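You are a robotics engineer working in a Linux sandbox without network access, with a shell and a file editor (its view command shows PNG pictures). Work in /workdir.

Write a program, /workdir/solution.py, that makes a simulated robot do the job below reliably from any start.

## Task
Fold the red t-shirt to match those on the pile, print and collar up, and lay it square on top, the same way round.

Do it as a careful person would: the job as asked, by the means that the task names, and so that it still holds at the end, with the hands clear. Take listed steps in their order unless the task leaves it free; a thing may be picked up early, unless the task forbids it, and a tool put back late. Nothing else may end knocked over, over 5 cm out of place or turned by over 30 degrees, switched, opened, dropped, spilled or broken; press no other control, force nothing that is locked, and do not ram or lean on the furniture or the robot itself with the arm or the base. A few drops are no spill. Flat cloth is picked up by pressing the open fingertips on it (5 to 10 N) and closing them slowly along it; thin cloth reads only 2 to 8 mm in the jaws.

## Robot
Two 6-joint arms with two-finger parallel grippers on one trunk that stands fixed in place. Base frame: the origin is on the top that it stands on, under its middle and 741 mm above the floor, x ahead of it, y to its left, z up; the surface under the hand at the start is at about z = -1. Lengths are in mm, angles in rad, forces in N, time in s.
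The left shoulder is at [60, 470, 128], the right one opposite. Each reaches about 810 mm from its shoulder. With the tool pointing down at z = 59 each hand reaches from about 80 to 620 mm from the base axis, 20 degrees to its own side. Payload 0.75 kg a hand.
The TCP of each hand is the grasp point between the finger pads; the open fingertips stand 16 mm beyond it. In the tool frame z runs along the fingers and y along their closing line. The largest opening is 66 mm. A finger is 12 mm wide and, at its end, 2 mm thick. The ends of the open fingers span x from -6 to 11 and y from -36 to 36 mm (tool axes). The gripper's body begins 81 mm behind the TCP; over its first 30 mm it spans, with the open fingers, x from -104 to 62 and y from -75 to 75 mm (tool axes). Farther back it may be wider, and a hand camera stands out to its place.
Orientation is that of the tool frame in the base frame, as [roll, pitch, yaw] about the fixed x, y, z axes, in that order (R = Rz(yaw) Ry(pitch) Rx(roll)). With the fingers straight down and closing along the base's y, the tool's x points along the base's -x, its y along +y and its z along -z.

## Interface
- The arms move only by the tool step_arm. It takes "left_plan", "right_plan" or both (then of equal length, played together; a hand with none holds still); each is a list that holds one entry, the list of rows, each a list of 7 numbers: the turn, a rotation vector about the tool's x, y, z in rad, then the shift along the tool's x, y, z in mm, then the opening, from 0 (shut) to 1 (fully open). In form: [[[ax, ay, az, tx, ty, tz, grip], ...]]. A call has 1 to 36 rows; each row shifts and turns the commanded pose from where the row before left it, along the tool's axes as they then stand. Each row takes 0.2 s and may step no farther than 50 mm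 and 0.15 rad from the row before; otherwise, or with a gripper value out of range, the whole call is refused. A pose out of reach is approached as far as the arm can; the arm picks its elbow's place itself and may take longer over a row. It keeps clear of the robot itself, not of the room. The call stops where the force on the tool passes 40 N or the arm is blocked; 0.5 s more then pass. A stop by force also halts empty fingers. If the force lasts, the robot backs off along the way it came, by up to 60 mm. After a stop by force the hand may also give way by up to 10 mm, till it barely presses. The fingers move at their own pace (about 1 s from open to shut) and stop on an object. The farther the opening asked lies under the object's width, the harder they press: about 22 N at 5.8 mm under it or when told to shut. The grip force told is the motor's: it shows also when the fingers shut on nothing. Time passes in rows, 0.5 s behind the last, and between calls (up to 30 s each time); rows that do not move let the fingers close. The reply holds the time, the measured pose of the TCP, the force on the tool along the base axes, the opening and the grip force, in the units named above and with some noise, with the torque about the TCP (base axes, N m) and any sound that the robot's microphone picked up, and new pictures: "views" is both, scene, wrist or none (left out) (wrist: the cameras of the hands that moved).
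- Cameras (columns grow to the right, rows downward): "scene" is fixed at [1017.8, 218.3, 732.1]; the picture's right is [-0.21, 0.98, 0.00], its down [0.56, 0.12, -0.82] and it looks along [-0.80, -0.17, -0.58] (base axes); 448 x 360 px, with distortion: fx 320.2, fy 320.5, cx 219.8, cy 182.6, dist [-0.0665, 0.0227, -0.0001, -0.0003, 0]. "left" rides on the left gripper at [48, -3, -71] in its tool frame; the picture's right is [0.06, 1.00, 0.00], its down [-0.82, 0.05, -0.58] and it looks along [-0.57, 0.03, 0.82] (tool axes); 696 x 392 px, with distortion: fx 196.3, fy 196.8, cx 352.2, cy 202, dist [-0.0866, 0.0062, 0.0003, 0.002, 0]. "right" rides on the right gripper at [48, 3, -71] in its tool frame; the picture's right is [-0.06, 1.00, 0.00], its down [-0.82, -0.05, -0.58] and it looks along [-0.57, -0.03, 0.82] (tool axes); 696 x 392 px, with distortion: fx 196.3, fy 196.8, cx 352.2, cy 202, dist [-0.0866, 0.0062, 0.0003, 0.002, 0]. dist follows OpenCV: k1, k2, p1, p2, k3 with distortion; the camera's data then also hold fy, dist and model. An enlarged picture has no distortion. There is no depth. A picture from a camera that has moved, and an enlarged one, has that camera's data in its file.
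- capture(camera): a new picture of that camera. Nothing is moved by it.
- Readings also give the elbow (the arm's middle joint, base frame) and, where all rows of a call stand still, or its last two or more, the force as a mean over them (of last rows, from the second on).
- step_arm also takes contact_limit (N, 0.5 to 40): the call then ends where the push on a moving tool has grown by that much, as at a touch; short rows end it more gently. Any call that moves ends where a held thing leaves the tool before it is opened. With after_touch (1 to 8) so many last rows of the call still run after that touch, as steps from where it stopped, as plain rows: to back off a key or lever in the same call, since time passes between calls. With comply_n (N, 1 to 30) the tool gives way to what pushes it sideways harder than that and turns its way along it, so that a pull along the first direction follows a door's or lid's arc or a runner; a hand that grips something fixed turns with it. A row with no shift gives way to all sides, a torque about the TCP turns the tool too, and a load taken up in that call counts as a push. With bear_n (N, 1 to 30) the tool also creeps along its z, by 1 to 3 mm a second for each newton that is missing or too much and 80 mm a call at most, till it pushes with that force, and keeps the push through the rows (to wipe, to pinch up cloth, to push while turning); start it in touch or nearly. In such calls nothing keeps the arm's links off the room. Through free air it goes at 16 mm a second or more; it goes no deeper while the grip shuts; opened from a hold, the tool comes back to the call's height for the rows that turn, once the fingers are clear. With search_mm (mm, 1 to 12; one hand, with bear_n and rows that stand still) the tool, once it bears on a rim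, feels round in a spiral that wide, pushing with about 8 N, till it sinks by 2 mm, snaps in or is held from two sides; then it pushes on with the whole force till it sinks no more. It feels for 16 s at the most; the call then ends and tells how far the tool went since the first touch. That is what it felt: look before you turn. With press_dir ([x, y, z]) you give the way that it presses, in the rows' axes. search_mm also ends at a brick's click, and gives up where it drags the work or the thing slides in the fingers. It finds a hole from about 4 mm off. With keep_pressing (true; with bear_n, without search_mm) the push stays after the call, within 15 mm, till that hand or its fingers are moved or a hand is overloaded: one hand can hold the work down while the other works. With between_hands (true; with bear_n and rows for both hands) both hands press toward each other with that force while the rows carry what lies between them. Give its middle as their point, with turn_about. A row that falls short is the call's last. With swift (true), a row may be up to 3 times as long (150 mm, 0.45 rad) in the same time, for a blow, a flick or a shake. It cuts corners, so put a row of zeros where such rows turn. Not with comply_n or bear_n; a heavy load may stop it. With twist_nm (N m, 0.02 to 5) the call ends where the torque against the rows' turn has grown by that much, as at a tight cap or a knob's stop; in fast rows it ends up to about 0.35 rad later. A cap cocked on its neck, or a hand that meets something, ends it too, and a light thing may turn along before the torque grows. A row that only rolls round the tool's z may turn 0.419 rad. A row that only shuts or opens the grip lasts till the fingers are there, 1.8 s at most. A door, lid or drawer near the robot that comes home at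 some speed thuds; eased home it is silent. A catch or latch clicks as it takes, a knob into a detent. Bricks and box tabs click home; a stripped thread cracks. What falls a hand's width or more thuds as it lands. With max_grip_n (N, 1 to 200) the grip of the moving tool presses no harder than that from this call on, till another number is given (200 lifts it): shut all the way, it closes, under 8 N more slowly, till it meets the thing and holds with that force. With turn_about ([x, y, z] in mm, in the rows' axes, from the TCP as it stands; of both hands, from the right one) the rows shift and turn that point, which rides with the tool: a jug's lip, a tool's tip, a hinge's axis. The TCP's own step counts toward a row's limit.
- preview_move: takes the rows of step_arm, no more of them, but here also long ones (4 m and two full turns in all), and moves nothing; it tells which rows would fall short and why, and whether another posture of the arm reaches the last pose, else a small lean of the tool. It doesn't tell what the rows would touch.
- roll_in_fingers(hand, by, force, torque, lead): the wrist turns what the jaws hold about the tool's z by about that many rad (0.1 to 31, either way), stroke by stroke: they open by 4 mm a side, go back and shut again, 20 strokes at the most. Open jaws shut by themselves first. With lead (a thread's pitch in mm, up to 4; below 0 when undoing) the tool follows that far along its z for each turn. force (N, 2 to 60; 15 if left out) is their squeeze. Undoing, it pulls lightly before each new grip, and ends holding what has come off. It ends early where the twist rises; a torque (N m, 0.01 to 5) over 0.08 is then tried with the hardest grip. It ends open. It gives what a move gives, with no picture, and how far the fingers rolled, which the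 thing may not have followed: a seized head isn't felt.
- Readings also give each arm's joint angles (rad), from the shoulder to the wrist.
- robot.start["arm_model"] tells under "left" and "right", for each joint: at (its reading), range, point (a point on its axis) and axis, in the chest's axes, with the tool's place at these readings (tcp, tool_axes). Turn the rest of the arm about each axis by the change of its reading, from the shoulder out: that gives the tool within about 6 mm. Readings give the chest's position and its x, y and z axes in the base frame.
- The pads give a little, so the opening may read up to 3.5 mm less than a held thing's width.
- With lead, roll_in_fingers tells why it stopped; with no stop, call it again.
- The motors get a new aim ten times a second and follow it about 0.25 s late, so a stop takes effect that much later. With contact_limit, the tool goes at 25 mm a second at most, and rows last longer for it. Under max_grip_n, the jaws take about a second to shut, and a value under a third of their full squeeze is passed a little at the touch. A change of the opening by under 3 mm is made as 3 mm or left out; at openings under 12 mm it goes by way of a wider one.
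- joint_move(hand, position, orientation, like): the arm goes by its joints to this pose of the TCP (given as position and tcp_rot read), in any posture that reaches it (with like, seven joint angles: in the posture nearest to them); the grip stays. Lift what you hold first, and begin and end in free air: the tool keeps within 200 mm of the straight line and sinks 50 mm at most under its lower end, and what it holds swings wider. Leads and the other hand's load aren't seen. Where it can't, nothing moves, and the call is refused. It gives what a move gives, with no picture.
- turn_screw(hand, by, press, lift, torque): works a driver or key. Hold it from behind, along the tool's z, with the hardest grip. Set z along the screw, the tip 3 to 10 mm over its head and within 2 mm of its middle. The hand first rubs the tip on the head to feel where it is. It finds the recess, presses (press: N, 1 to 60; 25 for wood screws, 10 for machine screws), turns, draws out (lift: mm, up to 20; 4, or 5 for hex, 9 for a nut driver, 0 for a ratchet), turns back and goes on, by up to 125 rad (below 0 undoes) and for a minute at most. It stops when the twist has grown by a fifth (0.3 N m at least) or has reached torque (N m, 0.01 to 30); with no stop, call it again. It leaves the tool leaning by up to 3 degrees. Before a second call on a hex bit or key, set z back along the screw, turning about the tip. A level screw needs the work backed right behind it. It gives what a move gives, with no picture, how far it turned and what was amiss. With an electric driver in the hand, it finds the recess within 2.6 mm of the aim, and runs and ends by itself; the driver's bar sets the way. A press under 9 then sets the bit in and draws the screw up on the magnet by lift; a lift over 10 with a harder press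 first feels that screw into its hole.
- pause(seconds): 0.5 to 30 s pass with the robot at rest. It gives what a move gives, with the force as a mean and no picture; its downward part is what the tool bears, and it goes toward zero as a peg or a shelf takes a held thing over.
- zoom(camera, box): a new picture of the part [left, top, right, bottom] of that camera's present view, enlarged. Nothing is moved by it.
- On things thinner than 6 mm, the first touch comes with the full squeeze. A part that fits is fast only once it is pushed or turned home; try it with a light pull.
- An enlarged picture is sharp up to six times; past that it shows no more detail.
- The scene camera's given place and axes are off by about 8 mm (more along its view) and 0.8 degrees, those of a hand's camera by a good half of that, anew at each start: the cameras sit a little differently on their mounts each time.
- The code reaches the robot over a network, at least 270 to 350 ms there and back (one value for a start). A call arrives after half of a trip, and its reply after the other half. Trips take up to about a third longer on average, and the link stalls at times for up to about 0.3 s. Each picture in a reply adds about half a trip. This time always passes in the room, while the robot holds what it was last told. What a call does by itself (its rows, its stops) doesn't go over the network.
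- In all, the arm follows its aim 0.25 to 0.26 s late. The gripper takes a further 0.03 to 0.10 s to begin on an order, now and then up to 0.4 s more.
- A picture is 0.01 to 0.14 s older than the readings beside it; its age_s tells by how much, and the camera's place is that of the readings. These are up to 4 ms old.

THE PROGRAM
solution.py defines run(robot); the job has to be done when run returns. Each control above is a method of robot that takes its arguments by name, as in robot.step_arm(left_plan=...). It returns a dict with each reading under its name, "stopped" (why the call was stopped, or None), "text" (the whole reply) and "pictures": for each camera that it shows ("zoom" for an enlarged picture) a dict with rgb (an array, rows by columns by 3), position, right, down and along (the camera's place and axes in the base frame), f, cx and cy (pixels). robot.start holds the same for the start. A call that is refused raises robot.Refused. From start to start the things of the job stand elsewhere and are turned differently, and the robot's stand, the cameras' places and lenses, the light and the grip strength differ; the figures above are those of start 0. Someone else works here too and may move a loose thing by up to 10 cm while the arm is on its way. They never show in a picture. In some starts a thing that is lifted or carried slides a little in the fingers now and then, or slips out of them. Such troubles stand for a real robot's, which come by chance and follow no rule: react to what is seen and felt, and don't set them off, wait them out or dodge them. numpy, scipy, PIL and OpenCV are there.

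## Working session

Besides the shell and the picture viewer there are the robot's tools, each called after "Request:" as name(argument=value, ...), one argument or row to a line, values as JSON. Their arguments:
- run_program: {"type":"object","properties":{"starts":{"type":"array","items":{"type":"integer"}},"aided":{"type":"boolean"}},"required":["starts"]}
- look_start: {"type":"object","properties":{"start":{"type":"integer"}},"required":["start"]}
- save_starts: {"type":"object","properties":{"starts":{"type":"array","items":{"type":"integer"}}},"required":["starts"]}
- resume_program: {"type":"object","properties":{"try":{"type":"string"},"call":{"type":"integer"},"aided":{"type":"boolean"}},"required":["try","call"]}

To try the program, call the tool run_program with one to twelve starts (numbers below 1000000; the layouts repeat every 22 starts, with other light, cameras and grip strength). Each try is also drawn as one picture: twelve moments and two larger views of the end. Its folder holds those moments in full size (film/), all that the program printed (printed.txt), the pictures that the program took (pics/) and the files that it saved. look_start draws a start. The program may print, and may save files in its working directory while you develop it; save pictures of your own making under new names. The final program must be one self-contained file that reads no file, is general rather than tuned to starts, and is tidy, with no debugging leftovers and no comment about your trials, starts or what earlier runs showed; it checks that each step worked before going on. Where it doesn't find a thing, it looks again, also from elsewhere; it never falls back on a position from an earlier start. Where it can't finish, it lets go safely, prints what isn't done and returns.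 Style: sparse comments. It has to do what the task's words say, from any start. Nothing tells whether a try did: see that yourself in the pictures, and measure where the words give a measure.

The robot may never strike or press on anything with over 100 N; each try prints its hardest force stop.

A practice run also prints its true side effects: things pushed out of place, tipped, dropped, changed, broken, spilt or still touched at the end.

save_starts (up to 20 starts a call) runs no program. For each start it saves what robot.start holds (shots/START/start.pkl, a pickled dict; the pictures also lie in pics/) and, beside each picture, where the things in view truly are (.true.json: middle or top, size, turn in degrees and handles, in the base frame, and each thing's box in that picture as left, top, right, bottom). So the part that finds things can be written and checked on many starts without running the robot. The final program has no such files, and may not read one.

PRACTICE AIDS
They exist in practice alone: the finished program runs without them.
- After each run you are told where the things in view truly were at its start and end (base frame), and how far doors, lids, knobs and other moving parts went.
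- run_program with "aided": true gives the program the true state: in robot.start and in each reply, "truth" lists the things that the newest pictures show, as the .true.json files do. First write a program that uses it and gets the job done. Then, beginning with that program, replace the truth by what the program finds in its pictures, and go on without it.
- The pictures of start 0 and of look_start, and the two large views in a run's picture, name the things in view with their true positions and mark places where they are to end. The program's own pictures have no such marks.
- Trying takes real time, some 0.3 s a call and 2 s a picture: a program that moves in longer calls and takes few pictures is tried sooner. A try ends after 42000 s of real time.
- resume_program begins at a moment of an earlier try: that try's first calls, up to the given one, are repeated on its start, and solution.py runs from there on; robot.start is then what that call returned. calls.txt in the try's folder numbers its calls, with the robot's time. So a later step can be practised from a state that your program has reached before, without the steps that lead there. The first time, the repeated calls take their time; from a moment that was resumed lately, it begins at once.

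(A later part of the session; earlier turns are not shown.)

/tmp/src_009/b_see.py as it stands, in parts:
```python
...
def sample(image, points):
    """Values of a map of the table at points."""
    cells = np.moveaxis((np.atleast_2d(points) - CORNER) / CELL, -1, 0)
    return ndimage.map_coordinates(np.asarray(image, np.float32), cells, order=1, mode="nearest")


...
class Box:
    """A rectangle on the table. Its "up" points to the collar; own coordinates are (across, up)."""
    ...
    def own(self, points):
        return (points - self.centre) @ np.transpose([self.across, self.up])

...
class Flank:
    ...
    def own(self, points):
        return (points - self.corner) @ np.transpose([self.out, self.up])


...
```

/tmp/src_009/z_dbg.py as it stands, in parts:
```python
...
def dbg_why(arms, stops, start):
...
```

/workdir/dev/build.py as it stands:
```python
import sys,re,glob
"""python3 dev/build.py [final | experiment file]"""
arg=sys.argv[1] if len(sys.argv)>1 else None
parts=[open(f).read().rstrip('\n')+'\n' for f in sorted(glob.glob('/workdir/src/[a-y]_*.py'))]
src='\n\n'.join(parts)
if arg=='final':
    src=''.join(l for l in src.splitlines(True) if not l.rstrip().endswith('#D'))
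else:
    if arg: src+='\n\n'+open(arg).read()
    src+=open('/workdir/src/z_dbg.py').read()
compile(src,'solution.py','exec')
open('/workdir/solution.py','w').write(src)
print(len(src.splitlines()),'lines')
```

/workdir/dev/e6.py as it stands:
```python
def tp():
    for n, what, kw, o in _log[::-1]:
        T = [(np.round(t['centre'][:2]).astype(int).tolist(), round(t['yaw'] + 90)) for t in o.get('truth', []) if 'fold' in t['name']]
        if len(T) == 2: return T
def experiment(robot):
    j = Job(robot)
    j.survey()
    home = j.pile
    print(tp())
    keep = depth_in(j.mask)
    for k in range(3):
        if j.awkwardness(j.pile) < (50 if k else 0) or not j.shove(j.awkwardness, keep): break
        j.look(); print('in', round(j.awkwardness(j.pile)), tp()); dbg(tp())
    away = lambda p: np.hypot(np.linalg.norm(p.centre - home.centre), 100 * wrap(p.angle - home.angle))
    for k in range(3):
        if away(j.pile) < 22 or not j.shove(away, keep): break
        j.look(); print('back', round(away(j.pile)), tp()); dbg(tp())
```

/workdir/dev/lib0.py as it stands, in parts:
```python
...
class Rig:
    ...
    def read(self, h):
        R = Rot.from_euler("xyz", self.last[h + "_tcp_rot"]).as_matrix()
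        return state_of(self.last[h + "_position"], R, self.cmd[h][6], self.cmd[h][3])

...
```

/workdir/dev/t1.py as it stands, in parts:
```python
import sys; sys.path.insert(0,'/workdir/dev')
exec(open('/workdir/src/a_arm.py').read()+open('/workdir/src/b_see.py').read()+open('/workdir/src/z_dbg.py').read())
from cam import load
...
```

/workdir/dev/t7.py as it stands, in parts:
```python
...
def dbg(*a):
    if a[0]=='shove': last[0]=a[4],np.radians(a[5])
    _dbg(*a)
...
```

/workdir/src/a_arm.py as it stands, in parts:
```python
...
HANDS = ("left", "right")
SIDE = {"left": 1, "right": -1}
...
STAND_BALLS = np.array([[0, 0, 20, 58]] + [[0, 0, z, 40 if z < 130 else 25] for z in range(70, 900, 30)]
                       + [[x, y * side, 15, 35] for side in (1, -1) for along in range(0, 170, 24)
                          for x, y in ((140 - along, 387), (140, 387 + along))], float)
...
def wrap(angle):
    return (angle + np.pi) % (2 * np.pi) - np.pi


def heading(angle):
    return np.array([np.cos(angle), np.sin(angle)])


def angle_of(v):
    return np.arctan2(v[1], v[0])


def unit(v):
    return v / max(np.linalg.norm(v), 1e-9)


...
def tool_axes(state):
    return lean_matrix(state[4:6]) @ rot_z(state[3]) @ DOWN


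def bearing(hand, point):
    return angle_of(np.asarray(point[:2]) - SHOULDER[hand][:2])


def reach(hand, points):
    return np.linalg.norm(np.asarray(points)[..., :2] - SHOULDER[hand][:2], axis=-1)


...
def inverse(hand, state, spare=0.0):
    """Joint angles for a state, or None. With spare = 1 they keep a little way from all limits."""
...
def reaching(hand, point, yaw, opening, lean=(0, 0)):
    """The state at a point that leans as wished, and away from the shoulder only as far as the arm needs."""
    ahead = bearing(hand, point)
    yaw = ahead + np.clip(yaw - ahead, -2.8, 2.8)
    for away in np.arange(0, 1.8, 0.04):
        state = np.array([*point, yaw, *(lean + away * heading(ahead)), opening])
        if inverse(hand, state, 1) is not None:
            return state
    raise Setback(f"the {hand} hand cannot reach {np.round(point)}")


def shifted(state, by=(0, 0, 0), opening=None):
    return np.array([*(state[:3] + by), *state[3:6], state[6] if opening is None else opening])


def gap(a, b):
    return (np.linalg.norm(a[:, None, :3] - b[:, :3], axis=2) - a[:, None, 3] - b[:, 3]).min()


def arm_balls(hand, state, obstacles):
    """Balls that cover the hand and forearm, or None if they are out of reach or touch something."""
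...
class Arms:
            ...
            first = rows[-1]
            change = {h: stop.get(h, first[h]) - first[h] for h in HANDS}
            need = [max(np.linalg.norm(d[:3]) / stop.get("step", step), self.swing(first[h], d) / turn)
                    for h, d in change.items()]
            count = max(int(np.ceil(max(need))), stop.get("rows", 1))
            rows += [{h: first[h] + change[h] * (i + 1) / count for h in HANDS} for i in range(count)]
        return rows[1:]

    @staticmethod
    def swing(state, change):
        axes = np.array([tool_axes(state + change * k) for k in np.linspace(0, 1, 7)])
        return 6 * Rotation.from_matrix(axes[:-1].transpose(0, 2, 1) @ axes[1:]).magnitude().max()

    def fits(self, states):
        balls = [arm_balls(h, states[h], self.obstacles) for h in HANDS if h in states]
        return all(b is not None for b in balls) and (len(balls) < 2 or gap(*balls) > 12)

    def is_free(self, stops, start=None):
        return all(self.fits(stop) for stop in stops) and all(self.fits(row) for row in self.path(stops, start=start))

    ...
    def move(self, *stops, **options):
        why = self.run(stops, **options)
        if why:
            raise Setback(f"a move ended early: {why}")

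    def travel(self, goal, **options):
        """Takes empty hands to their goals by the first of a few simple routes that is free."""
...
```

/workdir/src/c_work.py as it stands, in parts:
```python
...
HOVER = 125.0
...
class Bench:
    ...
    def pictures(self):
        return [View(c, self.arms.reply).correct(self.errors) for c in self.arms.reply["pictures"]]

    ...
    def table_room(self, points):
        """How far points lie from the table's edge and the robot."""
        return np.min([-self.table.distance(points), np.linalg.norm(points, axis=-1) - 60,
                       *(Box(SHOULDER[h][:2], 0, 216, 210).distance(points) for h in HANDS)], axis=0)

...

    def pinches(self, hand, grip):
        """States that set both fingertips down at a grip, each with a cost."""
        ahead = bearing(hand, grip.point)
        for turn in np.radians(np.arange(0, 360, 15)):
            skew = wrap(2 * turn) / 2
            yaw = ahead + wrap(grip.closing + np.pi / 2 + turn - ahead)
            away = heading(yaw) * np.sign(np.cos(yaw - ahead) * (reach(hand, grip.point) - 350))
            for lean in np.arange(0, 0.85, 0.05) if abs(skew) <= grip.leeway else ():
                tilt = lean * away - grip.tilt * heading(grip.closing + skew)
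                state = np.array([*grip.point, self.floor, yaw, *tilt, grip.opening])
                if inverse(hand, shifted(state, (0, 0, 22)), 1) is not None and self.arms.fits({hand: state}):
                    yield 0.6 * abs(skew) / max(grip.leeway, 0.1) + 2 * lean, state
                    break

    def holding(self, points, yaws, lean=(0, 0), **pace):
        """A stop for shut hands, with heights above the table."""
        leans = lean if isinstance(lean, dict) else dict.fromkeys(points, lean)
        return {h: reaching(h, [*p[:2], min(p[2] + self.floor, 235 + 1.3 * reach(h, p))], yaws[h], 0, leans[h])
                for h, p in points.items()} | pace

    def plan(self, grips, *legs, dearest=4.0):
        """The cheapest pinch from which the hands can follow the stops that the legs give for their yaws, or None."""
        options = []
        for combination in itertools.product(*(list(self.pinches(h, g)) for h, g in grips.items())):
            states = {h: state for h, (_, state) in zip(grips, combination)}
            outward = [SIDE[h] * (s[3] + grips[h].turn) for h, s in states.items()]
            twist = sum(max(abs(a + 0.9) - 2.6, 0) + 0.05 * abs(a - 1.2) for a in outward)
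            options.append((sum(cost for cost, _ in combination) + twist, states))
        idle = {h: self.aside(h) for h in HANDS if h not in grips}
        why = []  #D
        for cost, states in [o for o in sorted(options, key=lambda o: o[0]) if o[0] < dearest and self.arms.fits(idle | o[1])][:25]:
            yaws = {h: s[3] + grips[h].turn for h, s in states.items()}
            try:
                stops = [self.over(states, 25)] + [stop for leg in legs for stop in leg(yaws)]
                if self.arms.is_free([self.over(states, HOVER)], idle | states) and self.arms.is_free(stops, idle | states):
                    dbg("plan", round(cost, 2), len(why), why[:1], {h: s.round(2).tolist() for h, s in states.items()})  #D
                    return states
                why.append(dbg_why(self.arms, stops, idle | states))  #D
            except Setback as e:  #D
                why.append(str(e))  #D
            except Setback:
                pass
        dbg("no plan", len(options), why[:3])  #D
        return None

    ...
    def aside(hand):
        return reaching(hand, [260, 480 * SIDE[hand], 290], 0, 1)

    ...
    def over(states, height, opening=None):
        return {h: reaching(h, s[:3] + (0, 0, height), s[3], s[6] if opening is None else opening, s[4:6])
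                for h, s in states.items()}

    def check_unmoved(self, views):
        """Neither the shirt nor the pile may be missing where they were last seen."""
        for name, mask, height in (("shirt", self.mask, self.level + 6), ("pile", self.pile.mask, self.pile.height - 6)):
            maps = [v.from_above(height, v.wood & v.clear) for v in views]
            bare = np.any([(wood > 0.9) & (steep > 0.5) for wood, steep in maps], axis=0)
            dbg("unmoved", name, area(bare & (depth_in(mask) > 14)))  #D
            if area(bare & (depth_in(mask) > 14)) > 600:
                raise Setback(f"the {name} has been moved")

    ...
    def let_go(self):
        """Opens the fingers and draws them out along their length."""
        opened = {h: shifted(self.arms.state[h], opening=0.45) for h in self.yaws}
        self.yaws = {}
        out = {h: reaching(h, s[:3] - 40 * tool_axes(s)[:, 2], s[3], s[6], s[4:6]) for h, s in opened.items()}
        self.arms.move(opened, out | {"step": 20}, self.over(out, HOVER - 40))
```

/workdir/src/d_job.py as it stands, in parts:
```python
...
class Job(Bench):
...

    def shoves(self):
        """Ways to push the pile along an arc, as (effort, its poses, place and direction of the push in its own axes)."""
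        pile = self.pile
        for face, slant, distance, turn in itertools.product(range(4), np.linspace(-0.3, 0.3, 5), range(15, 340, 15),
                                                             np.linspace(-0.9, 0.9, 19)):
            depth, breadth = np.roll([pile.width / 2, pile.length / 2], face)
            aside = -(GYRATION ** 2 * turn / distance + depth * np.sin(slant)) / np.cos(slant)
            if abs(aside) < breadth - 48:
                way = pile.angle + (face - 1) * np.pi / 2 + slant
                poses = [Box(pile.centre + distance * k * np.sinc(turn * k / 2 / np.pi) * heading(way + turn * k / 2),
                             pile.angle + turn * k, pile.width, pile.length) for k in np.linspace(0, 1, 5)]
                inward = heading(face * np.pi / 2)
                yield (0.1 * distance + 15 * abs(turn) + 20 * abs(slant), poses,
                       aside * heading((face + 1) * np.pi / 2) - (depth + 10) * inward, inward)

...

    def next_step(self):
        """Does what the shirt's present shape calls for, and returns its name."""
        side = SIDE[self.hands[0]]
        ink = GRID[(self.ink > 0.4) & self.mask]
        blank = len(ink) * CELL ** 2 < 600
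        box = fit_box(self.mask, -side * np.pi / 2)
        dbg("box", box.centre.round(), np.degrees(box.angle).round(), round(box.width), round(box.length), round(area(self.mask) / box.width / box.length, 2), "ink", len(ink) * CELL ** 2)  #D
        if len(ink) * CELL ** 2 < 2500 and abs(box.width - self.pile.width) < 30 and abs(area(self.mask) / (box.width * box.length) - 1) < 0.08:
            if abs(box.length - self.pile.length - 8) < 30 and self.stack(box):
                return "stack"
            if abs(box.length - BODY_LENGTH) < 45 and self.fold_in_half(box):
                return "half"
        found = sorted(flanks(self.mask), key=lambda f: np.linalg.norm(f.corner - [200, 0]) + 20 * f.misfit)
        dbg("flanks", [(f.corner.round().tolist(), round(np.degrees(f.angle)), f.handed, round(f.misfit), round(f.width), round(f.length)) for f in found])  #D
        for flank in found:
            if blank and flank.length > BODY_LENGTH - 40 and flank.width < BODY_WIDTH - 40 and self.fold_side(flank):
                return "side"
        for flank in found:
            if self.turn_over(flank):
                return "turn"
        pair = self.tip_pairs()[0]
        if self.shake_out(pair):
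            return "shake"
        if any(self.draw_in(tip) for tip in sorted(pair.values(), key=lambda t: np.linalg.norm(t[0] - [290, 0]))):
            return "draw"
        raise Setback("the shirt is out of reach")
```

```bash
cd /workdir && cat > dev/ed.py <<'E'
def sub(path, old, new):
    s=open(path).read(); assert s.count(old)==1,(path,old,s.count(old)); open(path,'w').write(s.replace(old,new))
def block(path, first, upto, new):
    s=open(path).read(); a=s.index(first); b=s.index(upto,a+1) if upto else len(s); open(path,'w').write(s[:a]+new+s[b:])
A,B,C,D=['/workdir/src/'+n for n in('a_arm.py','b_see.py','c_work.py','d_job.py')]
E
python3 - <<'E'
exec(open('/workdir/dev/ed.py').read())
sub(A,'''    def fits(self, states):
        balls = [arm_balls(h, states[h], self.obstacles) for h in HANDS if h in states]
        return all(b is not None for b in balls) and (len(balls) < 2 or gap(*balls) > 12)''','''    def fits(self, states, apart=12):
        balls = [arm_balls(h, states[h], self.obstacles) for h in HANDS if h in states]
        return all(b is not None for b in balls) and (len(balls) < 2 or gap(*balls) > apart)''')
block(C,"    def pinches(","    @staticmethod\n    def aside",'''    def pinches(self, hand, grip):
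        """States that set both fingertips down at a grip, as (cost, state, the arm's balls)."""
        ahead = bearing(hand, grip.point)
        for turn, lean in itertools.product(np.radians(np.arange(0, 360, 15)), np.linspace(-0.8, 0.8, 17)):
            skew = wrap(2 * turn) / 2
            yaw = ahead + wrap(grip.closing + np.pi / 2 + turn - ahead)
            tilt = lean * heading(yaw) - grip.tilt * heading(grip.closing + skew)
            state = np.array([*grip.point, self.floor, yaw, *tilt, grip.opening])
            if abs(skew) <= grip.leeway and inverse(hand, shifted(state, (0, 0, 22)), 1) is not None:
                balls, outward = arm_balls(hand, state, self.arms.obstacles), SIDE[hand] * (yaw + grip.turn)
                twist = max(abs(outward + 0.9) - 2.6, 0) + 0.05 * abs(outward - 1.2)
                if balls is not None:
                    yield 0.6 * abs(skew) / grip.leeway + 2 * abs(lean) + twist, state, balls

    def holding(self, points, yaws, lean=(0, 0), **pace):
        """A stop for shut hands, with heights above the table. Their wrists lean apart as far as they need to."""
        middle = np.mean([p[:2] for p in points.values()], axis=0)
        for spread in np.arange(0, 0.7, 0.07):
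            states = {h: reaching(h, [*p[:2], min(p[2] + self.floor, 235 + 1.3 * reach(h, p))], yaws[h], 0,
                                  lean + spread * unit(middle - p[:2])) for h, p in points.items()}
            if self.arms.fits(states, 22):
                break
        return states | pace

    def plan(self, grips, *legs, dearest=5.0):
        """The cheapest pinch from which the hands can follow the stops that the legs give for their yaws, or None."""
        options = [(sum(o[0] for o in choice), {h: o[1] for h, o in zip(grips, choice)})
                   for choice in itertools.product(*(list(self.pinches(h, g)) for h, g in grips.items()))
                   if len(choice) < 2 or gap(choice[0][2], choice[1][2]) > 18]
        idle, tried = {h: self.aside(h) for h in HANDS if h not in grips}, []
        why = []  #D
        for cost, states in sorted(options, key=lambda o: o[0]):
            yaws = {h: s[3] + grips[h].turn for h, s in states.items()}
            if cost > dearest or len(tried) > 40 or tried.count(yaws) > 1:
                continue
            tried.append(yaws)
            try:
                stops = [self.over(states, 25)] + [stop for leg in legs for stop in leg(yaws)]
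                if self.arms.is_free([self.over(states, HOVER)], idle | states) and self.arms.is_free(stops, idle | states):
                    dbg("plan", round(cost, 2), len(why), why[:1], {h: s.round(2).tolist() for h, s in states.items()})  #D
                    return states
                why.append(dbg_why(self.arms, stops, idle | states))  #D
            except Setback as e:  #D
                why.append(str(e))  #D
            except Setback:
                pass
        dbg("no plan", len(options), why[:3])  #D
        return None

''')
block(C,"    @staticmethod\n    def over(","    def check_unmoved",'''    def over(self, states, height, opening=None):
        return self.apart({h: shifted(s, (0, 0, height), opening) for h, s in states.items()})

''')
block(C,"    def holding(","    def plan(",'''    def apart(self, wished):
        """States at the wished points that are in reach, with the wrists leaning apart as far as they need to."""
        middle = np.mean([s[:2] for s in wished.values()], axis=0)
        for spread in [*np.arange(0, 0.7, 0.07), 0]:
            states = {h: reaching(h, s[:3], s[3], s[6], s[4:6] + spread * unit(middle - s[:2])) for h, s in wished.items()}
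            if self.arms.fits(states, 22):
                break
        return states

    def holding(self, points, yaws, lean=(0, 0), **pace):
        """A stop for shut hands, with heights above the table."""
        return self.apart({h: np.array([*p[:2], min(p[2] + self.floor, 235 + 1.3 * reach(h, p)), yaws[h], *lean, 0])
                           for h, p in points.items()}) | pace

''')
sub(C,"out = {h: reaching(h, s[:3] - 40 * tool_axes(s)[:, 2], s[3], s[6], s[4:6]) for h, s in opened.items()}","out = self.apart({h: shifted(s, -40 * tool_axes(s)[:, 2]) for h, s in opened.items()})")
E
python3 dev/t7.py 2>&1 | cut -c1-400 | grep -v -E "^(shove|fold_in|stack)"
```

```text
===== 110 [289. 250.] 169.0 91
plan 1.87 0 [] {'left': [274.0, 39.45, -3.28, -3.14, 0.2, -0.06, 0.65], 'right': [431.0, 39.45, -3.28, 0.52, 0.29, 0.1, 0.65]}
collar end 45.0 45.0
plan 1.15 0 [] {'left': [431.0, -3.05, -3.28, 0.0, 0.1, -0.06, 0.65], 'right': [274.0, -3.05, -3.28, -0.0, 0.4, -0.06, 0.65]}
##### 110 [True, 'in', True, 'back'] 1 55.8 3
===== 111 [ 267. -225.] 10.0 43
plan 1.87 0 [] {'left': [431.0, -39.45, -5.39, -0.52, 0.29, -0.1, 0.65], 'right': [274.0, -39.45, -5.39, 3.14, 0.2, 0.06, 0.65]}
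collar end 45.0 45.0
no plan 789 ['the right hand cannot reach [ 197. -316.   49.]', 'the right hand cannot reach [ 197. -316.   49.]', 'the right hand cannot reach [ 197. -316.   49.]']
##### 111 [True, False] 0 17.3 2
===== 113 [394. 347.] -159.0 269
plan 1.98 0 [] {'left': [274.0, 44.45, -5.67, -3.14, 0.3, -0.06, 0.65], 'right': [431.0, 44.45, -5.67, 0.26, 0.4, 0.05, 0.65]}
collar end 50.0 50.0
plan 1.14 0 [] {'left': [431.0, -3.05, -5.67, 0.0, 0.1, -0.06, 0.65], 'right': [274.0, -3.05, -5.67, -0.0, 0.4, -0.06, 0.65]}
##### 113 [True, 'in', True, 'back', 'back', 'back'] 27 80.0 5
===== 114 [318. 112.] 174.0 5
no plan 0 []
##### 114 [False, False] 0 0.0 0
===== 116 [192. 261.] -153.0 108
plan 1.87 0 [] {'left': [274.0, 39.45, -6.09, -3.14, 0.2, -0.06, 0.65], 'right': [431.0, 39.45, -6.09, 0.52, 0.29, 0.1, 0.65]}
collar end 45.0 45.0
plan 1.14 0 [] {'left': [431.0, -3.05, -6.09, 0.0, 0.1, -0.06, 0.65], 'right': [274.0, -3.05, -6.09, -0.0, 0.4, -0.06, 0.65]}
##### 116 [True, 'in', 'in', True, 'back', 'back'] 17 82.4 5
===== 117 [355. 222.] -164.0 110
plan 2.22 0 [] {'left': [274.0, 44.45, -7.36, -2.62, 0.12, -0.0, 0.65], 'right': [431.0, 44.45, -7.36, 0.52, 0.29, 0.1, 0.65]}
collar end 50.0 50.0
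plan 1.15 0 [] {'left': [431.0, -3.05, -7.36, 0.0, 0.1, -0.06, 0.65], 'right': [274.0, -3.05, -7.36, -0.0, 0.4, -0.06, 0.65]}
##### 117 [True, 'in', True, 'back'] 15 57.2 3
===== 119 [ 212. -262.] -15.0 132
plan 1.87 0 [] {'left': [431.0, -39.45, -3.2, -0.52, 0.29, -0.1, 0.65], 'right': [274.0, -39.45, -3.2, 3.14, 0.2, 0.06, 0.65]}
collar end 45.0 45.0
no plan 627 ['the right hand cannot reach [ 149. -283.   53.]', 'the right hand cannot reach [ 149. -283.   53.]', 'the right hand cannot reach [ 149. -283.   53.]']
##### 119 [True, 'in', False, 'back'] 18 38.3 4
===== 121 [322. 454.] 180.0 357
plan 1.87 0 [] {'left': [274.0, 39.45, -4.89, -3.14, 0.2, -0.06, 0.65], 'right': [431.0, 39.45, -4.89, 0.52, 0.29, 0.1, 0.65]}
collar end 45.0 45.0
plan 1.15 0 [] {'left': [431.0, -3.05, -4.89, 0.0, 0.1, -0.06, 0.65], 'right': [274.0, -3.05, -4.89, -0.0, 0.4, -0.06, 0.65]}
##### 121 [True, 'in', True, 'back'] 1 64.3 4
===== 122 [352. 446.] 175.0 349
plan 1.87 0 [] {'left': [274.0, 39.45, -1.61, -3.14, 0.2, -0.06, 0.65], 'right': [431.0, 39.45, -1.61, 0.52, 0.29, 0.1, 0.65]}
collar end 45.0 45.0
plan 1.16 0 [] {'left': [431.0, -3.05, -1.61, 0.0, 0.1, -0.06, 0.65], 'right': [274.0, -3.05, -1.61, -0.0, 0.4, -0.06, 0.65]}
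##### 122 [True, 'in', True, 'back', 'back'] 61 71.0 6
===== 123 [ 199. -198.] -33.0 91
plan 1.98 0 [] {'left': [456.0, -29.45, -1.38, -0.26, 0.4, -0.05, 0.65], 'right': [299.0, -29.45, -1.38, 3.14, 0.3, 0.06, 0.65]}
collar end 25.0 25.0
no plan 421 ["stop 9 ['left hit'] {'left': [130.7, -84.1, 66.7, 1.0, 0.4, -0.2], 'right': [87.4, -235.0, 66.7, 1.3, 0.4, -0.1]}", "stop 9 ['left hit'] {'left': [130.7, -84.1, 66.7, 1.0, 0.4, -0.2], 'right': [87.4, -235.0, 66.7, 1.3, 0.4, -0.1]}", "stop 9 ['left hit'] {'left': [130.7, -84.1, 66.7, 1.0, 0.4, -0.2], 'right': [87.4, -235.0, 66.7, 1.0, 0.4, -0.1]}"]
##### 123 [True, 'in', False, 'back', 'back'] 10 44.2 6
===== 128 [295. 276.] -165.0 139
plan 1.87 0 [] {'left': [274.0, 39.45, -4.31, -3.14, 0.2, -0.06, 0.65], 'right': [431.0, 39.45, -4.31, 0.52, 0.29, 0.1, 0.65]}
collar end 45.0 45.0
plan 1.15 0 [] {'left': [431.0, -3.05, -4.31, 0.0, 0.1, -0.06, 0.65], 'right': [274.0, -3.05, -4.31, -0.0, 0.4, -0.06, 0.65]}
##### 128 [True, 'in', True, 'back', 'back', 'back'] 16 81.8 5
===== 129 [276. 197.] -152.0 63
plan 1.87 0 [] {'left': [309.0, 19.45, -5.63, -3.14, 0.2, -0.06, 0.65], 'right': [466.0, 19.45, -5.63, 0.52, 0.29, 0.1, 0.65]}
collar end 15.0 15.0
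plan 1.54 0 [] {'left': [466.0, 6.95, -5.63, -0.0, 0.2, -0.06, 0.65], 'right': [309.0, 6.95, -5.63, -0.0, 0.4, -0.06, 0.65]}
##### 129 [True, 'in', True, 'back'] 2 55.6 3
===== 14 [225. 198.] 149.0 72
plan 2.34 0 [] {'left': [294.0, 9.45, -7.59, -3.67, 0.14, -0.15, 0.65], 'right': [451.0, 9.45, -7.59, 0.26, 0.31, 0.02, 0.65]}
collar end 20.0 20.0
plan 1.35 0 [] {'left': [451.0, -8.05, -7.59, 0.0, 0.2, -0.06, 0.65], 'right': [294.0, -8.05, -7.59, 0.0, 0.4, -0.06, 0.65]}
##### 14 [True, 'in', True, 'back', 'back'] 13 75.9 4
===== 16 [351. 289.] 154.0 150
plan 1.87 0 [] {'left': [274.0, 39.45, -3.69, -3.14, 0.2, -0.06, 0.65], 'right': [431.0, 39.45, -3.69, 0.52, 0.29, 0.1, 0.65]}
collar end 45.0 45.0
plan 1.13 0 [] {'left': [431.0, -3.05, -3.69, 0.0, 0.1, -0.06, 0.65], 'right': [274.0, -3.05, -3.69, -0.0, 0.4, -0.06, 0.65]}
##### 16 [True, 'in', True, 'back'] 1 56.0 3
===== 5 [261. 221.] -174.0 58
plan 1.87 0 [] {'left': [274.0, 39.45, -2.63, -3.14, 0.2, -0.06, 0.65], 'right': [431.0, 39.45, -2.63, 0.52, 0.29, 0.1, 0.65]}
collar end 45.0 45.0
plan 1.16 0 [] {'left': [431.0, -3.05, -2.63, 0.0, 0.1, -0.06, 0.65], 'right': [274.0, -3.05, -2.63, -0.0, 0.4, -0.06, 0.65]}
##### 5 [True, 'in', True, 'back'] 7 54.2 3
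===== 61 [334. 327.] 155.0 196
plan 1.87 0 [] {'left': [274.0, 39.45, -2.85, -3.14, 0.2, -0.06, 0.65], 'right': [431.0, 39.45, -2.85, 0.52, 0.29, 0.1, 0.65]}
collar end 45.0 45.0
plan 1.12 0 [] {'left': [431.0, -3.05, -2.85, 0.0, 0.1, -0.06, 0.65], 'right': [274.0, -3.05, -2.85, -0.0, 0.4, -0.06, 0.65]}
##### 61 [True, 'in', True, 'back'] 1 57.8 3
```

```bash
cd /workdir && python3 - <<'E'
exec(open('/workdir/dev/ed.py').read())
sub(A,'''    for away in np.arange(0, 1.8, 0.04):
        state''','''    for away in sorted(np.arange(-15, 45) * 0.04, key=abs):
        state''')
sub(A,'"""The state at a point that leans as wished, and away from the shoulder only as far as the arm needs."""','"""The state at a point that leans as wished, and to or from the shoulder only as far as the arm needs."""')
block(D,"    def shoves(","    def next_step(",'''    def slides(self):
        """Arcs along which a push on one side moves the pile, as (effort, its poses, that side, the push's slant)."""
        pile = self.pile
        for face, slant, distance, turn in itertools.product(range(4), np.linspace(-0.3, 0.3, 5), range(15, 340, 15),
                                                             np.linspace(-0.9, 0.9, 19)):
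            way = pile.angle + (face - 1) * np.pi / 2 + slant
            if GYRATION ** 2 * abs(turn) / distance + 110 * abs(slant) < 55:
                yield 0.1 * distance + 15 * abs(turn) + 20 * abs(slant), [
                    Box(pile.centre + distance * k * np.sinc(turn * k / 2 / np.pi) * heading(way + turn * k / 2),
                        pile.angle + turn * k, pile.width, pile.length) for k in np.linspace(0, 1, 5)]

    def pushing(self, poses):
        """Stops at which the open fingertips of one hand push a box through its poses, or None."""
        first, way = poses[0], poses[2].own(poses[3].centre) - poses[2].own(poses[1].centre)
        inward = heading(np.round(angle_of(way) / np.pi * 2) * np.pi / 2)
        beside = GYRATION ** 2 * (poses[3].angle - poses[1].angle) * np.array([way[1], -way[0]]) / (way @ way)
        place = beside - way * (abs(inward) @ [first.width, first.length] / 2 + 10 + beside @ inward) / (way @ inward)
        steps = [(first, 45, 90), (first, 35, 10), *((p, 0, 10) for p in poses), (poses[-1], 20, 14), (poses[-1], 30, 90)]
        for lean, hand, flip in itertools.product((0.35, 0.2, 0.6, 0.05), self.hands, (0, np.pi)):
            ahead = bearing(hand, poses[2].place(place))
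            yaw = ahead + wrap(angle_of(poses[2].place(inward) - poses[2].centre) + flip - ahead)
            states = [np.array([*p.place(place - back * inward), self.floor + z, yaw + p.angle - poses[2].angle,
                                *lean * (p.place(inward) - p.centre), 1]) for p, back, z in steps]
            if all(inverse(hand, s, 1) is not None for s in states[1:-1]):
                states = [reaching(hand, s[:3], s[3], 1, s[4:6]) for s in states]
                if all(arm_balls(hand, s, STAND_BALLS) is not None for s in states):
                    return [{hand: s} for s in states]
        return None

    def shove(self, cost, keep_off, both_ways=True):
        """Slides the pile to where cost is least, and from where it can be slid back. Returns False if no push helps."""
        rim = np.array([p for p in itertools.product(np.linspace(-0.5, 0.5, 5), repeat=2) if 0.5 in np.abs(p)])

        def crowding(poses):
            points = np.concatenate([p.place(rim * [p.width, p.length]) for p in poses])
            return max(25 - self.table_room(points).min(), 0) + max(50 + sample(keep_off, points).max(), 0)

        present = cost(self.pile)
        options = [(cost(poses[-1]) + effort + 3 * crowding(poses[2:]), poses)
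                   for effort, poses in self.slides() if cost(poses[-1]) < present - 10]
        for _, poses in sorted(options, key=lambda o: o[0])[:300]:
            stops = self.pushing(poses)
            if stops and sample(keep_off, [s[:2] for stop in stops for s in stop.values()]).max() < -45 and (
                    not both_ways or self.pushing(poses[::-1])):
                dbg("shove", stops[2], round(present), round(cost(poses[-1])), poses[-1].centre.round(), np.degrees(poses[-1].angle).round())  #D
                self.arms.travel({h: self.aside(h) for h in HANDS} | stops[0], views="both")
                self.check_unmoved(self.pictures())
                self.arms.move(*(stop | {"step": 16} for stop in stops[1:]))
                return True
        return False

''')
E
python3 dev/t7.py 2>&1 | cut -c1-400 | grep -v -E "^(plan|collar|fold_in|stack)" | sed -E 's/array\(//; s/([0-9]\.[0-9])[0-9]+/\1/g; s/ +/ /g'; python3 dev/build.py dev/e6.py
```

```text
===== 110 [289. 250.] 169.0 91
shove {'left': [281.8, 365.4, 6.7, -1.7, -0.0, -0.3, 1. ])} 91 5 [290. 175.] 175.0
shove {'left': [286.2, 62.3, 6.7, 1.4, 0.0, 0.3, 1. ])} 75 1 [289. 250.] 169.0
##### 110 [True, 'in', True, 'back'] 1 55.4 2
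===== 111 [ 267. -225.] 10.0 43
no plan 789 ["stop 8 ['left ik'] {'left': [244.7, -148.7, 126.7, 1.5, 0.4, -0.6], 'right': [271.4, -303.4, 126.7, 1.7, 0.2, 0.0]}", "stop 8 ['left ik'] {'left': [244.7, -148.7, 126.7, 1.5, 0.4, -0.6], 'right': [271.4, -303.4, 126.7, 1.7, 0.2, 0.0]}", "stop 8 ['left ik'] {'left': [230.0, -151.2, 114.8, 1.5, 0.4, -0.6], 'right': [256.8, -305.9, 114.8, 1.7, 0.2, 0.0]}"]
##### 111 [True, False] 0 17.3 4
===== 113 [394. 347.] -159.0 269
shove {'left': [403.2, 466.7, 4.3, -1.2, 0.1, -0.3, 1. ])} 269 29 [373. 186.] -199.0
shove {'left': [354.9, 76.9, 4.3, 1.2, 0.1, 0.3 , 1. ])} 177 0 [394. 346.] -159.0
##### 113 [True, 'in', True, 'back'] 1 58.8 3
===== 114 [318. 112.] 174.0 5
no plan 0 []
##### 114 [False, False] 0 0.0 0
===== 116 [192. 261.] -153.0 108
shove {'left': [307.0, 301.1 , 3.9 , -2.6, -0.3, -0.1, 1. ])} 108 54 [ 81. 219.] -182.0
no plan 1452 ["stop 4 ['right hit'] {'left': [178.0, 185.0, 289.9, 0.8, 0.0, 0.0], 'right': [74.9, 69.1, 289.9, 0.8, 0.0, 0.4]}", "stop 4 ['right hit'] {'left': [178.0, 185.0, 289.9, 0.8, 0.0, 0.0], 'right': [74.9, 69.1, 289.9, 0.8, 0.0, 0.4]}", "stop 4 ['right hit'] {'left': [178.0, 185.0, 289.9, 0.6, 0.0, 0.0], 'right': [74.9, 69.1, 289.9, 0.8, 0.0, 0.4]}"]
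shove {'left': [-40.9, 189.3, 3.9 , -0.0, 0.3, -0.0, 1. ])} 129 18 [197. 244.] -153.0
##### 116 [True, 'in', False, 'back'] 18 38.9 8
===== 117 [355. 222.] -164.0 110
shove {'left': [467.3, 272.9 , 2.6, -2.8, -0.3, -0.0, 1. ])} 110 19 [275. 181.] -176.0
shove {'left': [157.4, 116.0, 2.6, 0.0, 0.3, 0.0, 1. ])} 92 0 [355. 222.] -165.0
##### 117 [True, 'in', True, 'back'] 1 56.4 3
===== 119 [ 212. -262.] -15.0 132
shove {'right': [ 234.4, -384.6, 6.8, 1.3, 0.0, 0.3, 1. ])} 132 26 [ 213. -188.] 13.0
no plan 627 ["stop 9 ['left ik'] {'left': [133.7, -125.7, 81.1, 1.4, 0.4, -0.2], 'right': [169.0, -278.7, 81.1, 1.8, 0.3, 0.2]}", "stop 9 ['left ik'] {'left': [133.7, -125.7, 81.1, 1.4, 0.4, -0.2], 'right': [169.0, -278.7, 81.1, 1.8, 0.3, 0.2]}", "stop 9 ['left ik'] {'left': [133.7, -125.7, 81.1, 1.4, 0.4, -0.2], 'right': [169.0, -278.7, 81.1, 1.8, 0.3, 0.2]}"]
shove {'right': [240.3, -66.1, 6.8, -1.3, 0.0, -0.3, 1. ])} 89 17 [ 215. -248.] -10.0
##### 119 [True, 'in', False, 'back'] 17 37.9 6
===== 121 [322. 454.] 180.0 357
shove {'left': [326.1, 565.8, 5.1, -1.5, -0.0, -0.3, 1. ])} 357 11 [307. 184.] 174.0
shove {'left': [298.2, 72.0, 5.1, 1.4, 0.0, 0.3, 1. ])} 270 1 [322. 453.] 180.0
##### 121 [True, 'in', True, 'back'] 1 62.2 3
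===== 122 [352. 446.] 175.0 349
shove {'left': [375.5, 558.9, 8.3, -1.6, -0.0, -0.3 , 1. ])} 349 4 [301. 166.] 181.0
shove {'left': [282.8 , 51.0, 8.3, 1.5, -0.0, 0.3, 1. ])} 285 1 [353. 446.] 175.0
##### 122 [True, 'in', True, 'back'] 1 62.4 3
===== 123 [ 199. -198.] -33.0 91
shove {'right': [ 311.4, -238.6, 8.6, 2.5, -0.2, 0.1, 1. ])} 91 59 [ 173. -183.] -27.0
shove {'right': [ 44.8, -178.6, 8.6, -0.4 , 0.3, -0.1, 1. ])} 59 7 [ 275. -195.] 13.0
shove {'right': [ 400.3 , -221.6, 8.6, 3.3, -0.3, -0.0, 1. ])} 110 26 [ 187. -189.] -21.0
shove {'right': [ 97.9, -96.9, 8.6, -0.3, 0.0, -0.0 , 1. ])} 26 11 [ 201. -195.] -27.0
##### 123 [True, 'in', 'in', True, 'back', 'back'] 11 78.2 4
===== 128 [295. 276.] -165.0 139
shove {'left': [288.6, 390.5, 5.6, -1.3, 0.0, -0.3, 1. ])} 139 8 [306. 172.] -182.0
shove {'left': [329.0, 58.7, 5.6, 1.5, 0.0, 0.3, 1. ])} 109 15 [296. 261.] -165.0
##### 128 [True, 'in', True, 'back'] 15 55.2 3
===== 129 [276. 197.] -152.0 63
shove {'left': [398.3 , 201.1, 4.3, -2.6, -0.3, -0.1, 1. ])} 63 27 [248. 186.] -164.0
shove {'left': [157.1, 103.7, 4.3, 0.2, 0.3, 0.0, 1. ])} 37 1 [276. 197.] -153.0
##### 129 [True, 'in', True, 'back'] 2 55.2 2
===== 14 [225. 198.] 149.0 72
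shove {'left': [ 91.8, 214.5, 2.4, -0.5, 0.3, -0.1 , 1. ])} 72 6 [296. 177.] 178.0
shove {'left': [416.6, 118.6 , 2.4, -3.1, -0.1, 0.0 , 1. ])} 90 1 [225. 198.] 149.0
##### 14 [True, 'in', True, 'back'] 0 62.6 2
===== 16 [351. 289.] 154.0 150
shove {'left': [385.1, 396.5, 6.3 , -2.0, -0.1, -0.3, 1. ])} 150 7 [315. 190.] 166.0
shove {'left': [272.8, 84.8, 6.3 , 1.3, 0.0, 0.3 , 1. ])} 107 0 [350. 289.] 155.0
##### 16 [True, 'in', True, 'back'] 1 55.6 3
===== 5 [261. 221.] -174.0 58
shove {'left': [233.8, 331.5 , 7.3 , -1.4, 0.0, -0.3 , 1. ])} 58 15 [277. 179.] -180.0
shove {'left': [330.5, 66.7, 7.3 , 1.5, 0. , 0.3 , 1. ])} 46 1 [262. 221.] -174.0
##### 5 [True, 'in', True, 'back'] 1 53.8 2
===== 61 [334. 327.] 155.0 196
shove {'left': [343.1, 447.3, 7.1, -2.0, -0.1, -0.3, 1. ])} 196 3 [323. 193.] 161.0
shove {'left': [313.3, 76.7, 7.1, 1.2, 0.1, 0.3 , 1. ])} 135 1 [334. 327.] 155.0
##### 61 [True, 'in', True, 'back'] 1 57.4 3
1281 lines
```

Request:
run_program(
  starts=[2,113,10,15,119,123,121,14],
  aided=true,
)

```text
start 2: the program ran to its end; ended at 132 s after 29 calls; force stops 0; side effects: js pile was pushed out of place; picture: runs/010_start2/film.png
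truly, at the start (base frame, mm): red t-shirt middle [293.0, -14.0, 30.0], its own corners (two of the hem, then the upper outer ends) [[359.0, -60.0, 2.0], [313.0, 10.0, 5.0], [334.0, 63.0, 1.0], [314.0, -116.0, 1.0]], the middle of its top edge [208.0, 44.0, 9.0], 18% lying open; folded red t-shirt middle [367.0, 448.0, 31.0], turned 106.0 degrees; folded red t-shirt middle [358.0, 437.0, 10.0], turned 103.0 degrees
truly, at the end (base frame, mm): red t-shirt middle [293.0, -14.0, 30.0], its own corners (two of the hem, then the upper outer ends) [[359.0, -60.0, 2.0], [313.0, 10.0, 5.0], [334.0, 63.0, 1.0], [314.0, -116.0, 1.0]], the middle of its top edge [208.0, 44.0, 9.0], 18% lying open; folded red t-shirt middle [348.0, 243.0, 31.0], turned 78.0 degrees; folded red t-shirt middle [342.0, 256.0, 10.0], turned 75.0 degrees
[([367, 448], 196), ([358, 437], 193)]
in 100 [([348, 254], 173), ([340, 262], 170)]
in 90 [([348, 248], 170), ([341, 258], 168)]
in 83 [([348, 243], 168), ([342, 256], 165)]
real 182 s

start 113: the program ran to its end; ended at 106 s after 24 calls; force stops 0; side effects: none; picture: runs/010_start113/film.png
truly, at the start (base frame, mm): red t-shirt middle [319.0, -258.0, 24.0], its own corners (two of the hem, then the upper outer ends) [[399.0, -271.0, -4.0], [328.0, -229.0, -1.0], [323.0, -172.0, -5.0], [383.0, -342.0, -5.0]], the middle of its top edge [219.0, -244.0, 3.0], 18% lying open; folded red t-shirt middle [402.0, 345.0, 25.0], turned 113.0 degrees; folded red t-shirt middle [394.0, 337.0, 4.0], turned 111.0 degrees
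truly, at the end (base frame, mm): red t-shirt middle [319.0, -258.0, 24.0], its own corners (two of the hem, then the upper outer ends) [[399.0, -271.0, -4.0], [328.0, -229.0, -1.0], [323.0, -172.0, -5.0], [383.0, -342.0, -5.0]], the middle of its top edge [219.0, -244.0, 3.0], 18% lying open; folded red t-shirt middle [401.0, 328.0, 25.0], turned 114.0 degrees; folded red t-shirt middle [390.0, 317.0, 4.0], turned 112.0 degrees
[([402, 345], 203), ([394, 337], 201)]
in 27 [([412, 162], 163), ([404, 176], 162)]
back 16 [([401, 328], 204), ([390, 317], 202)]
real 158 s

start 10: the program ran to its end; ended at 206 s after 45 calls; force stops 0; side effects: none; picture: runs/010_start10/film.png
truly, at the start (base frame, mm): red t-shirt middle [341.0, 15.0, 29.0], its own corners (two of the hem, then the upper outer ends) [[421.0, 6.0, 1.0], [348.0, 45.0, 4.0], [341.0, 102.0, 0.0], [409.0, -65.0, 0.0]], the middle of its top edge [240.0, 25.0, 9.0], 17% lying open; folded red t-shirt middle [311.0, 380.0, 30.0], turned 103.0 degrees; folded red t-shirt middle [301.0, 367.0, 10.0], turned 100.0 degrees
truly, at the end (base frame, mm): red t-shirt middle [341.0, 15.0, 29.0], its own corners (two of the hem, then the upper outer ends) [[421.0, 6.0, 1.0], [348.0, 45.0, 4.0], [341.0, 102.0, 0.0], [409.0, -65.0, 0.0]], the middle of its top edge [240.0, 25.0, 9.0], 17% lying open; folded red t-shirt middle [318.0, 383.0, 30.0], turned 115.0 degrees; folded red t-shirt middle [313.0, 384.0, 10.0], turned 114.0 degrees
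[([311, 380], 193), ([301, 367], 190)]
in 145 [([322, 289], 180), ([314, 292], 179)]
in 134 [([321, 281], 179), ([313, 285], 178)]
in 116 [([162, 240], 216), ([157, 238], 214)]
back 60 [([333, 346], 220), ([330, 345], 219)]
back 27 [([322, 386], 207), ([316, 386], 205)]
back 23 [([318, 383], 205), ([313, 384], 204)]
real 254 s

start 15: the program ran to its end; ended at 153 s after 34 calls; force stops 0; side effects: none; picture: runs/010_start15/film.png
truly, at the start (base frame, mm): red t-shirt middle [323.0, -111.0, 27.0], its own corners (two of the hem, then the upper outer ends) [[402.0, -128.0, -2.0], [333.0, -82.0, 1.0], [332.0, -25.0, -2.0], [383.0, -198.0, -2.0]], the middle of its top edge [223.0, -91.0, 6.0], 18% lying open; folded red t-shirt middle [395.0, 464.0, 28.0], turned 88.0 degrees; folded red t-shirt middle [386.0, 462.0, 7.0], turned 86.0 degrees
truly, at the end (base frame, mm): red t-shirt middle [323.0, -111.0, 27.0], its own corners (two of the hem, then the upper outer ends) [[402.0, -128.0, -2.0], [333.0, -82.0, 1.0], [332.0, -25.0, -2.0], [383.0, -198.0, -2.0]], the middle of its top edge [223.0, -91.0, 6.0], 18% lying open
[([386, 462], 176), ([395, 464], 178)]
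in 41 [([357, 189], 172), ([351, 205], 171)]
back 71 [([414, 417], 148), ([409, 418], 149)]
back 52 [([364, 454], 160), ([358, 460], 161)]
back 42 [([367, 465], 164), ([360, 473], 165)]
real 193 s

start 119: the program ran to its end; ended at 67 s after 16 calls; force stops 0; side effects: none; picture: runs/010_start119/film.png
truly, at the start (base frame, mm): red t-shirt middle [117.0, 153.0, 26.0], its own corners (two of the hem, then the upper outer ends) [[39.0, 171.0, -2.0], [107.0, 124.0, 1.0], [108.0, 67.0, -3.0], [59.0, 241.0, -3.0]], the middle of its top edge [217.0, 132.0, 5.0], 18% lying open; folded red t-shirt middle [219.0, -259.0, 27.0], turned -104.0 degrees; folded red t-shirt middle [229.0, -260.0, 6.0], turned -106.0 degrees
truly, at the end (base frame, mm): red t-shirt middle [117.0, 153.0, 26.0], its own corners (two of the hem, then the upper outer ends) [[39.0, 171.0, -2.0], [107.0, 124.0, 1.0], [108.0, 67.0, -3.0], [59.0, 241.0, -3.0]], the middle of its top edge [217.0, 132.0, 5.0], 18% lying open; folded red t-shirt middle [219.0, -259.0, 27.0], turned -104.0 degrees; folded red t-shirt middle [229.0, -260.0, 6.0], turned -106.0 degrees
[([219, -259], -14), ([229, -260], -16)]
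CRASH <run_path>.Setback: a move ended early: out of reach
real 106 s

start 123: the program ran to its end; ended at 130 s after 29 calls; force stops 0; side effects: none; picture: runs/010_start123/film.png
truly, at the start (base frame, mm): red t-shirt middle [181.0, 182.0, 23.0], its own corners (two of the hem, then the upper outer ends) [[107.0, 213.0, -5.0], [166.0, 155.0, -2.0], [158.0, 99.0, -6.0], [138.0, 278.0, -6.0]], the middle of its top edge [276.0, 145.0, 2.0], 18% lying open; folded red t-shirt middle [209.0, -202.0, 24.0], turned -125.0 degrees; folded red t-shirt middle [220.0, -199.0, 3.0], turned -127.0 degrees
truly, at the end (base frame, mm): red t-shirt middle [181.0, 182.0, 23.0], its own corners (two of the hem, then the upper outer ends) [[107.0, 213.0, -5.0], [166.0, 155.0, -2.0], [158.0, 99.0, -6.0], [138.0, 278.0, -6.0]], the middle of its top edge [276.0, 145.0, 2.0], 18% lying open; folded red t-shirt middle [214.0, -196.0, 24.0], turned -129.0 degrees; folded red t-shirt middle [222.0, -201.0, 3.0], turned -129.0 degrees
[([209, -202], -35), ([220, -199], -37)]
in 0 [([273, -78], -15), ([278, -96], -19)]
back 39 [([230, -172], -38), ([238, -176], -38)]
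back 13 [([214, -196], -39), ([222, -201], -39)]
real 181 s

start 121: the program ran to its end; ended at 106 s after 24 calls; force stops 0; side effects: js pile was pushed out of place; picture: runs/010_start121/film.png
truly, at the start (base frame, mm): red t-shirt middle [331.0, -61.0, 23.0], its own corners (two of the hem, then the upper outer ends) [[411.0, -61.0, -6.0], [334.0, -30.0, -2.0], [320.0, 25.0, -6.0], [407.0, -133.0, -6.0]], the middle of its top edge [229.0, -63.0, 2.0], 18% lying open; folded red t-shirt middle [325.0, 448.0, 24.0], turned 92.0 degrees; folded red t-shirt middle [316.0, 447.0, 3.0], turned 89.0 degrees
truly, at the end (base frame, mm): red t-shirt middle [331.0, -61.0, 23.0], its own corners (two of the hem, then the upper outer ends) [[411.0, -61.0, -6.0], [334.0, -30.0, -2.0], [320.0, 25.0, -6.0], [407.0, -133.0, -6.0]], the middle of its top edge [229.0, -63.0, 2.0], 18% lying open; folded red t-shirt middle [332.0, 200.0, 24.0], turned 86.0 degrees; folded red t-shirt middle [324.0, 218.0, 3.0], turned 83.0 degrees
[([325, 448], 182), ([316, 447], 179)]
in 66 [([330, 217], 182), ([322, 229], 180)]
in 42 [([332, 200], 176), ([324, 218], 173)]
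real 153 s

start 14: the program ran to its end; ended at 107 s after 25 calls; force stops 0; side effects: none; picture: runs/010_start14/film.png
truly, at the start (base frame, mm): red t-shirt middle [228.0, -171.0, 21.0], its own corners (two of the hem, then the upper outer ends) [[307.0, -158.0, -7.0], [227.0, -140.0, -4.0], [205.0, -87.0, -8.0], [314.0, -230.0, -8.0]], the middle of its top edge [127.0, -188.0, 1.0], 18% lying open; folded red t-shirt middle [230.0, 196.0, 22.0], turned 60.0 degrees; folded red t-shirt middle [220.0, 193.0, 2.0], turned 57.0 degrees
truly, at the end (base frame, mm): red t-shirt middle [228.0, -171.0, 21.0], its own corners (two of the hem, then the upper outer ends) [[307.0, -158.0, -7.0], [227.0, -140.0, -4.0], [205.0, -87.0, -8.0], [314.0, -230.0, -8.0]], the middle of its top edge [127.0, -188.0, 1.0], 18% lying open; folded red t-shirt middle [234.0, 188.0, 22.0], turned 62.0 degrees; folded red t-shirt middle [231.0, 182.0, 2.0], turned 58.0 degrees
[([230, 196], 150), ([220, 193], 147)]
in 0 [([294, 157], 150), ([284, 153], 148)]
back 10 [([234, 188], 152), ([231, 182], 148)]
real 139 s
```

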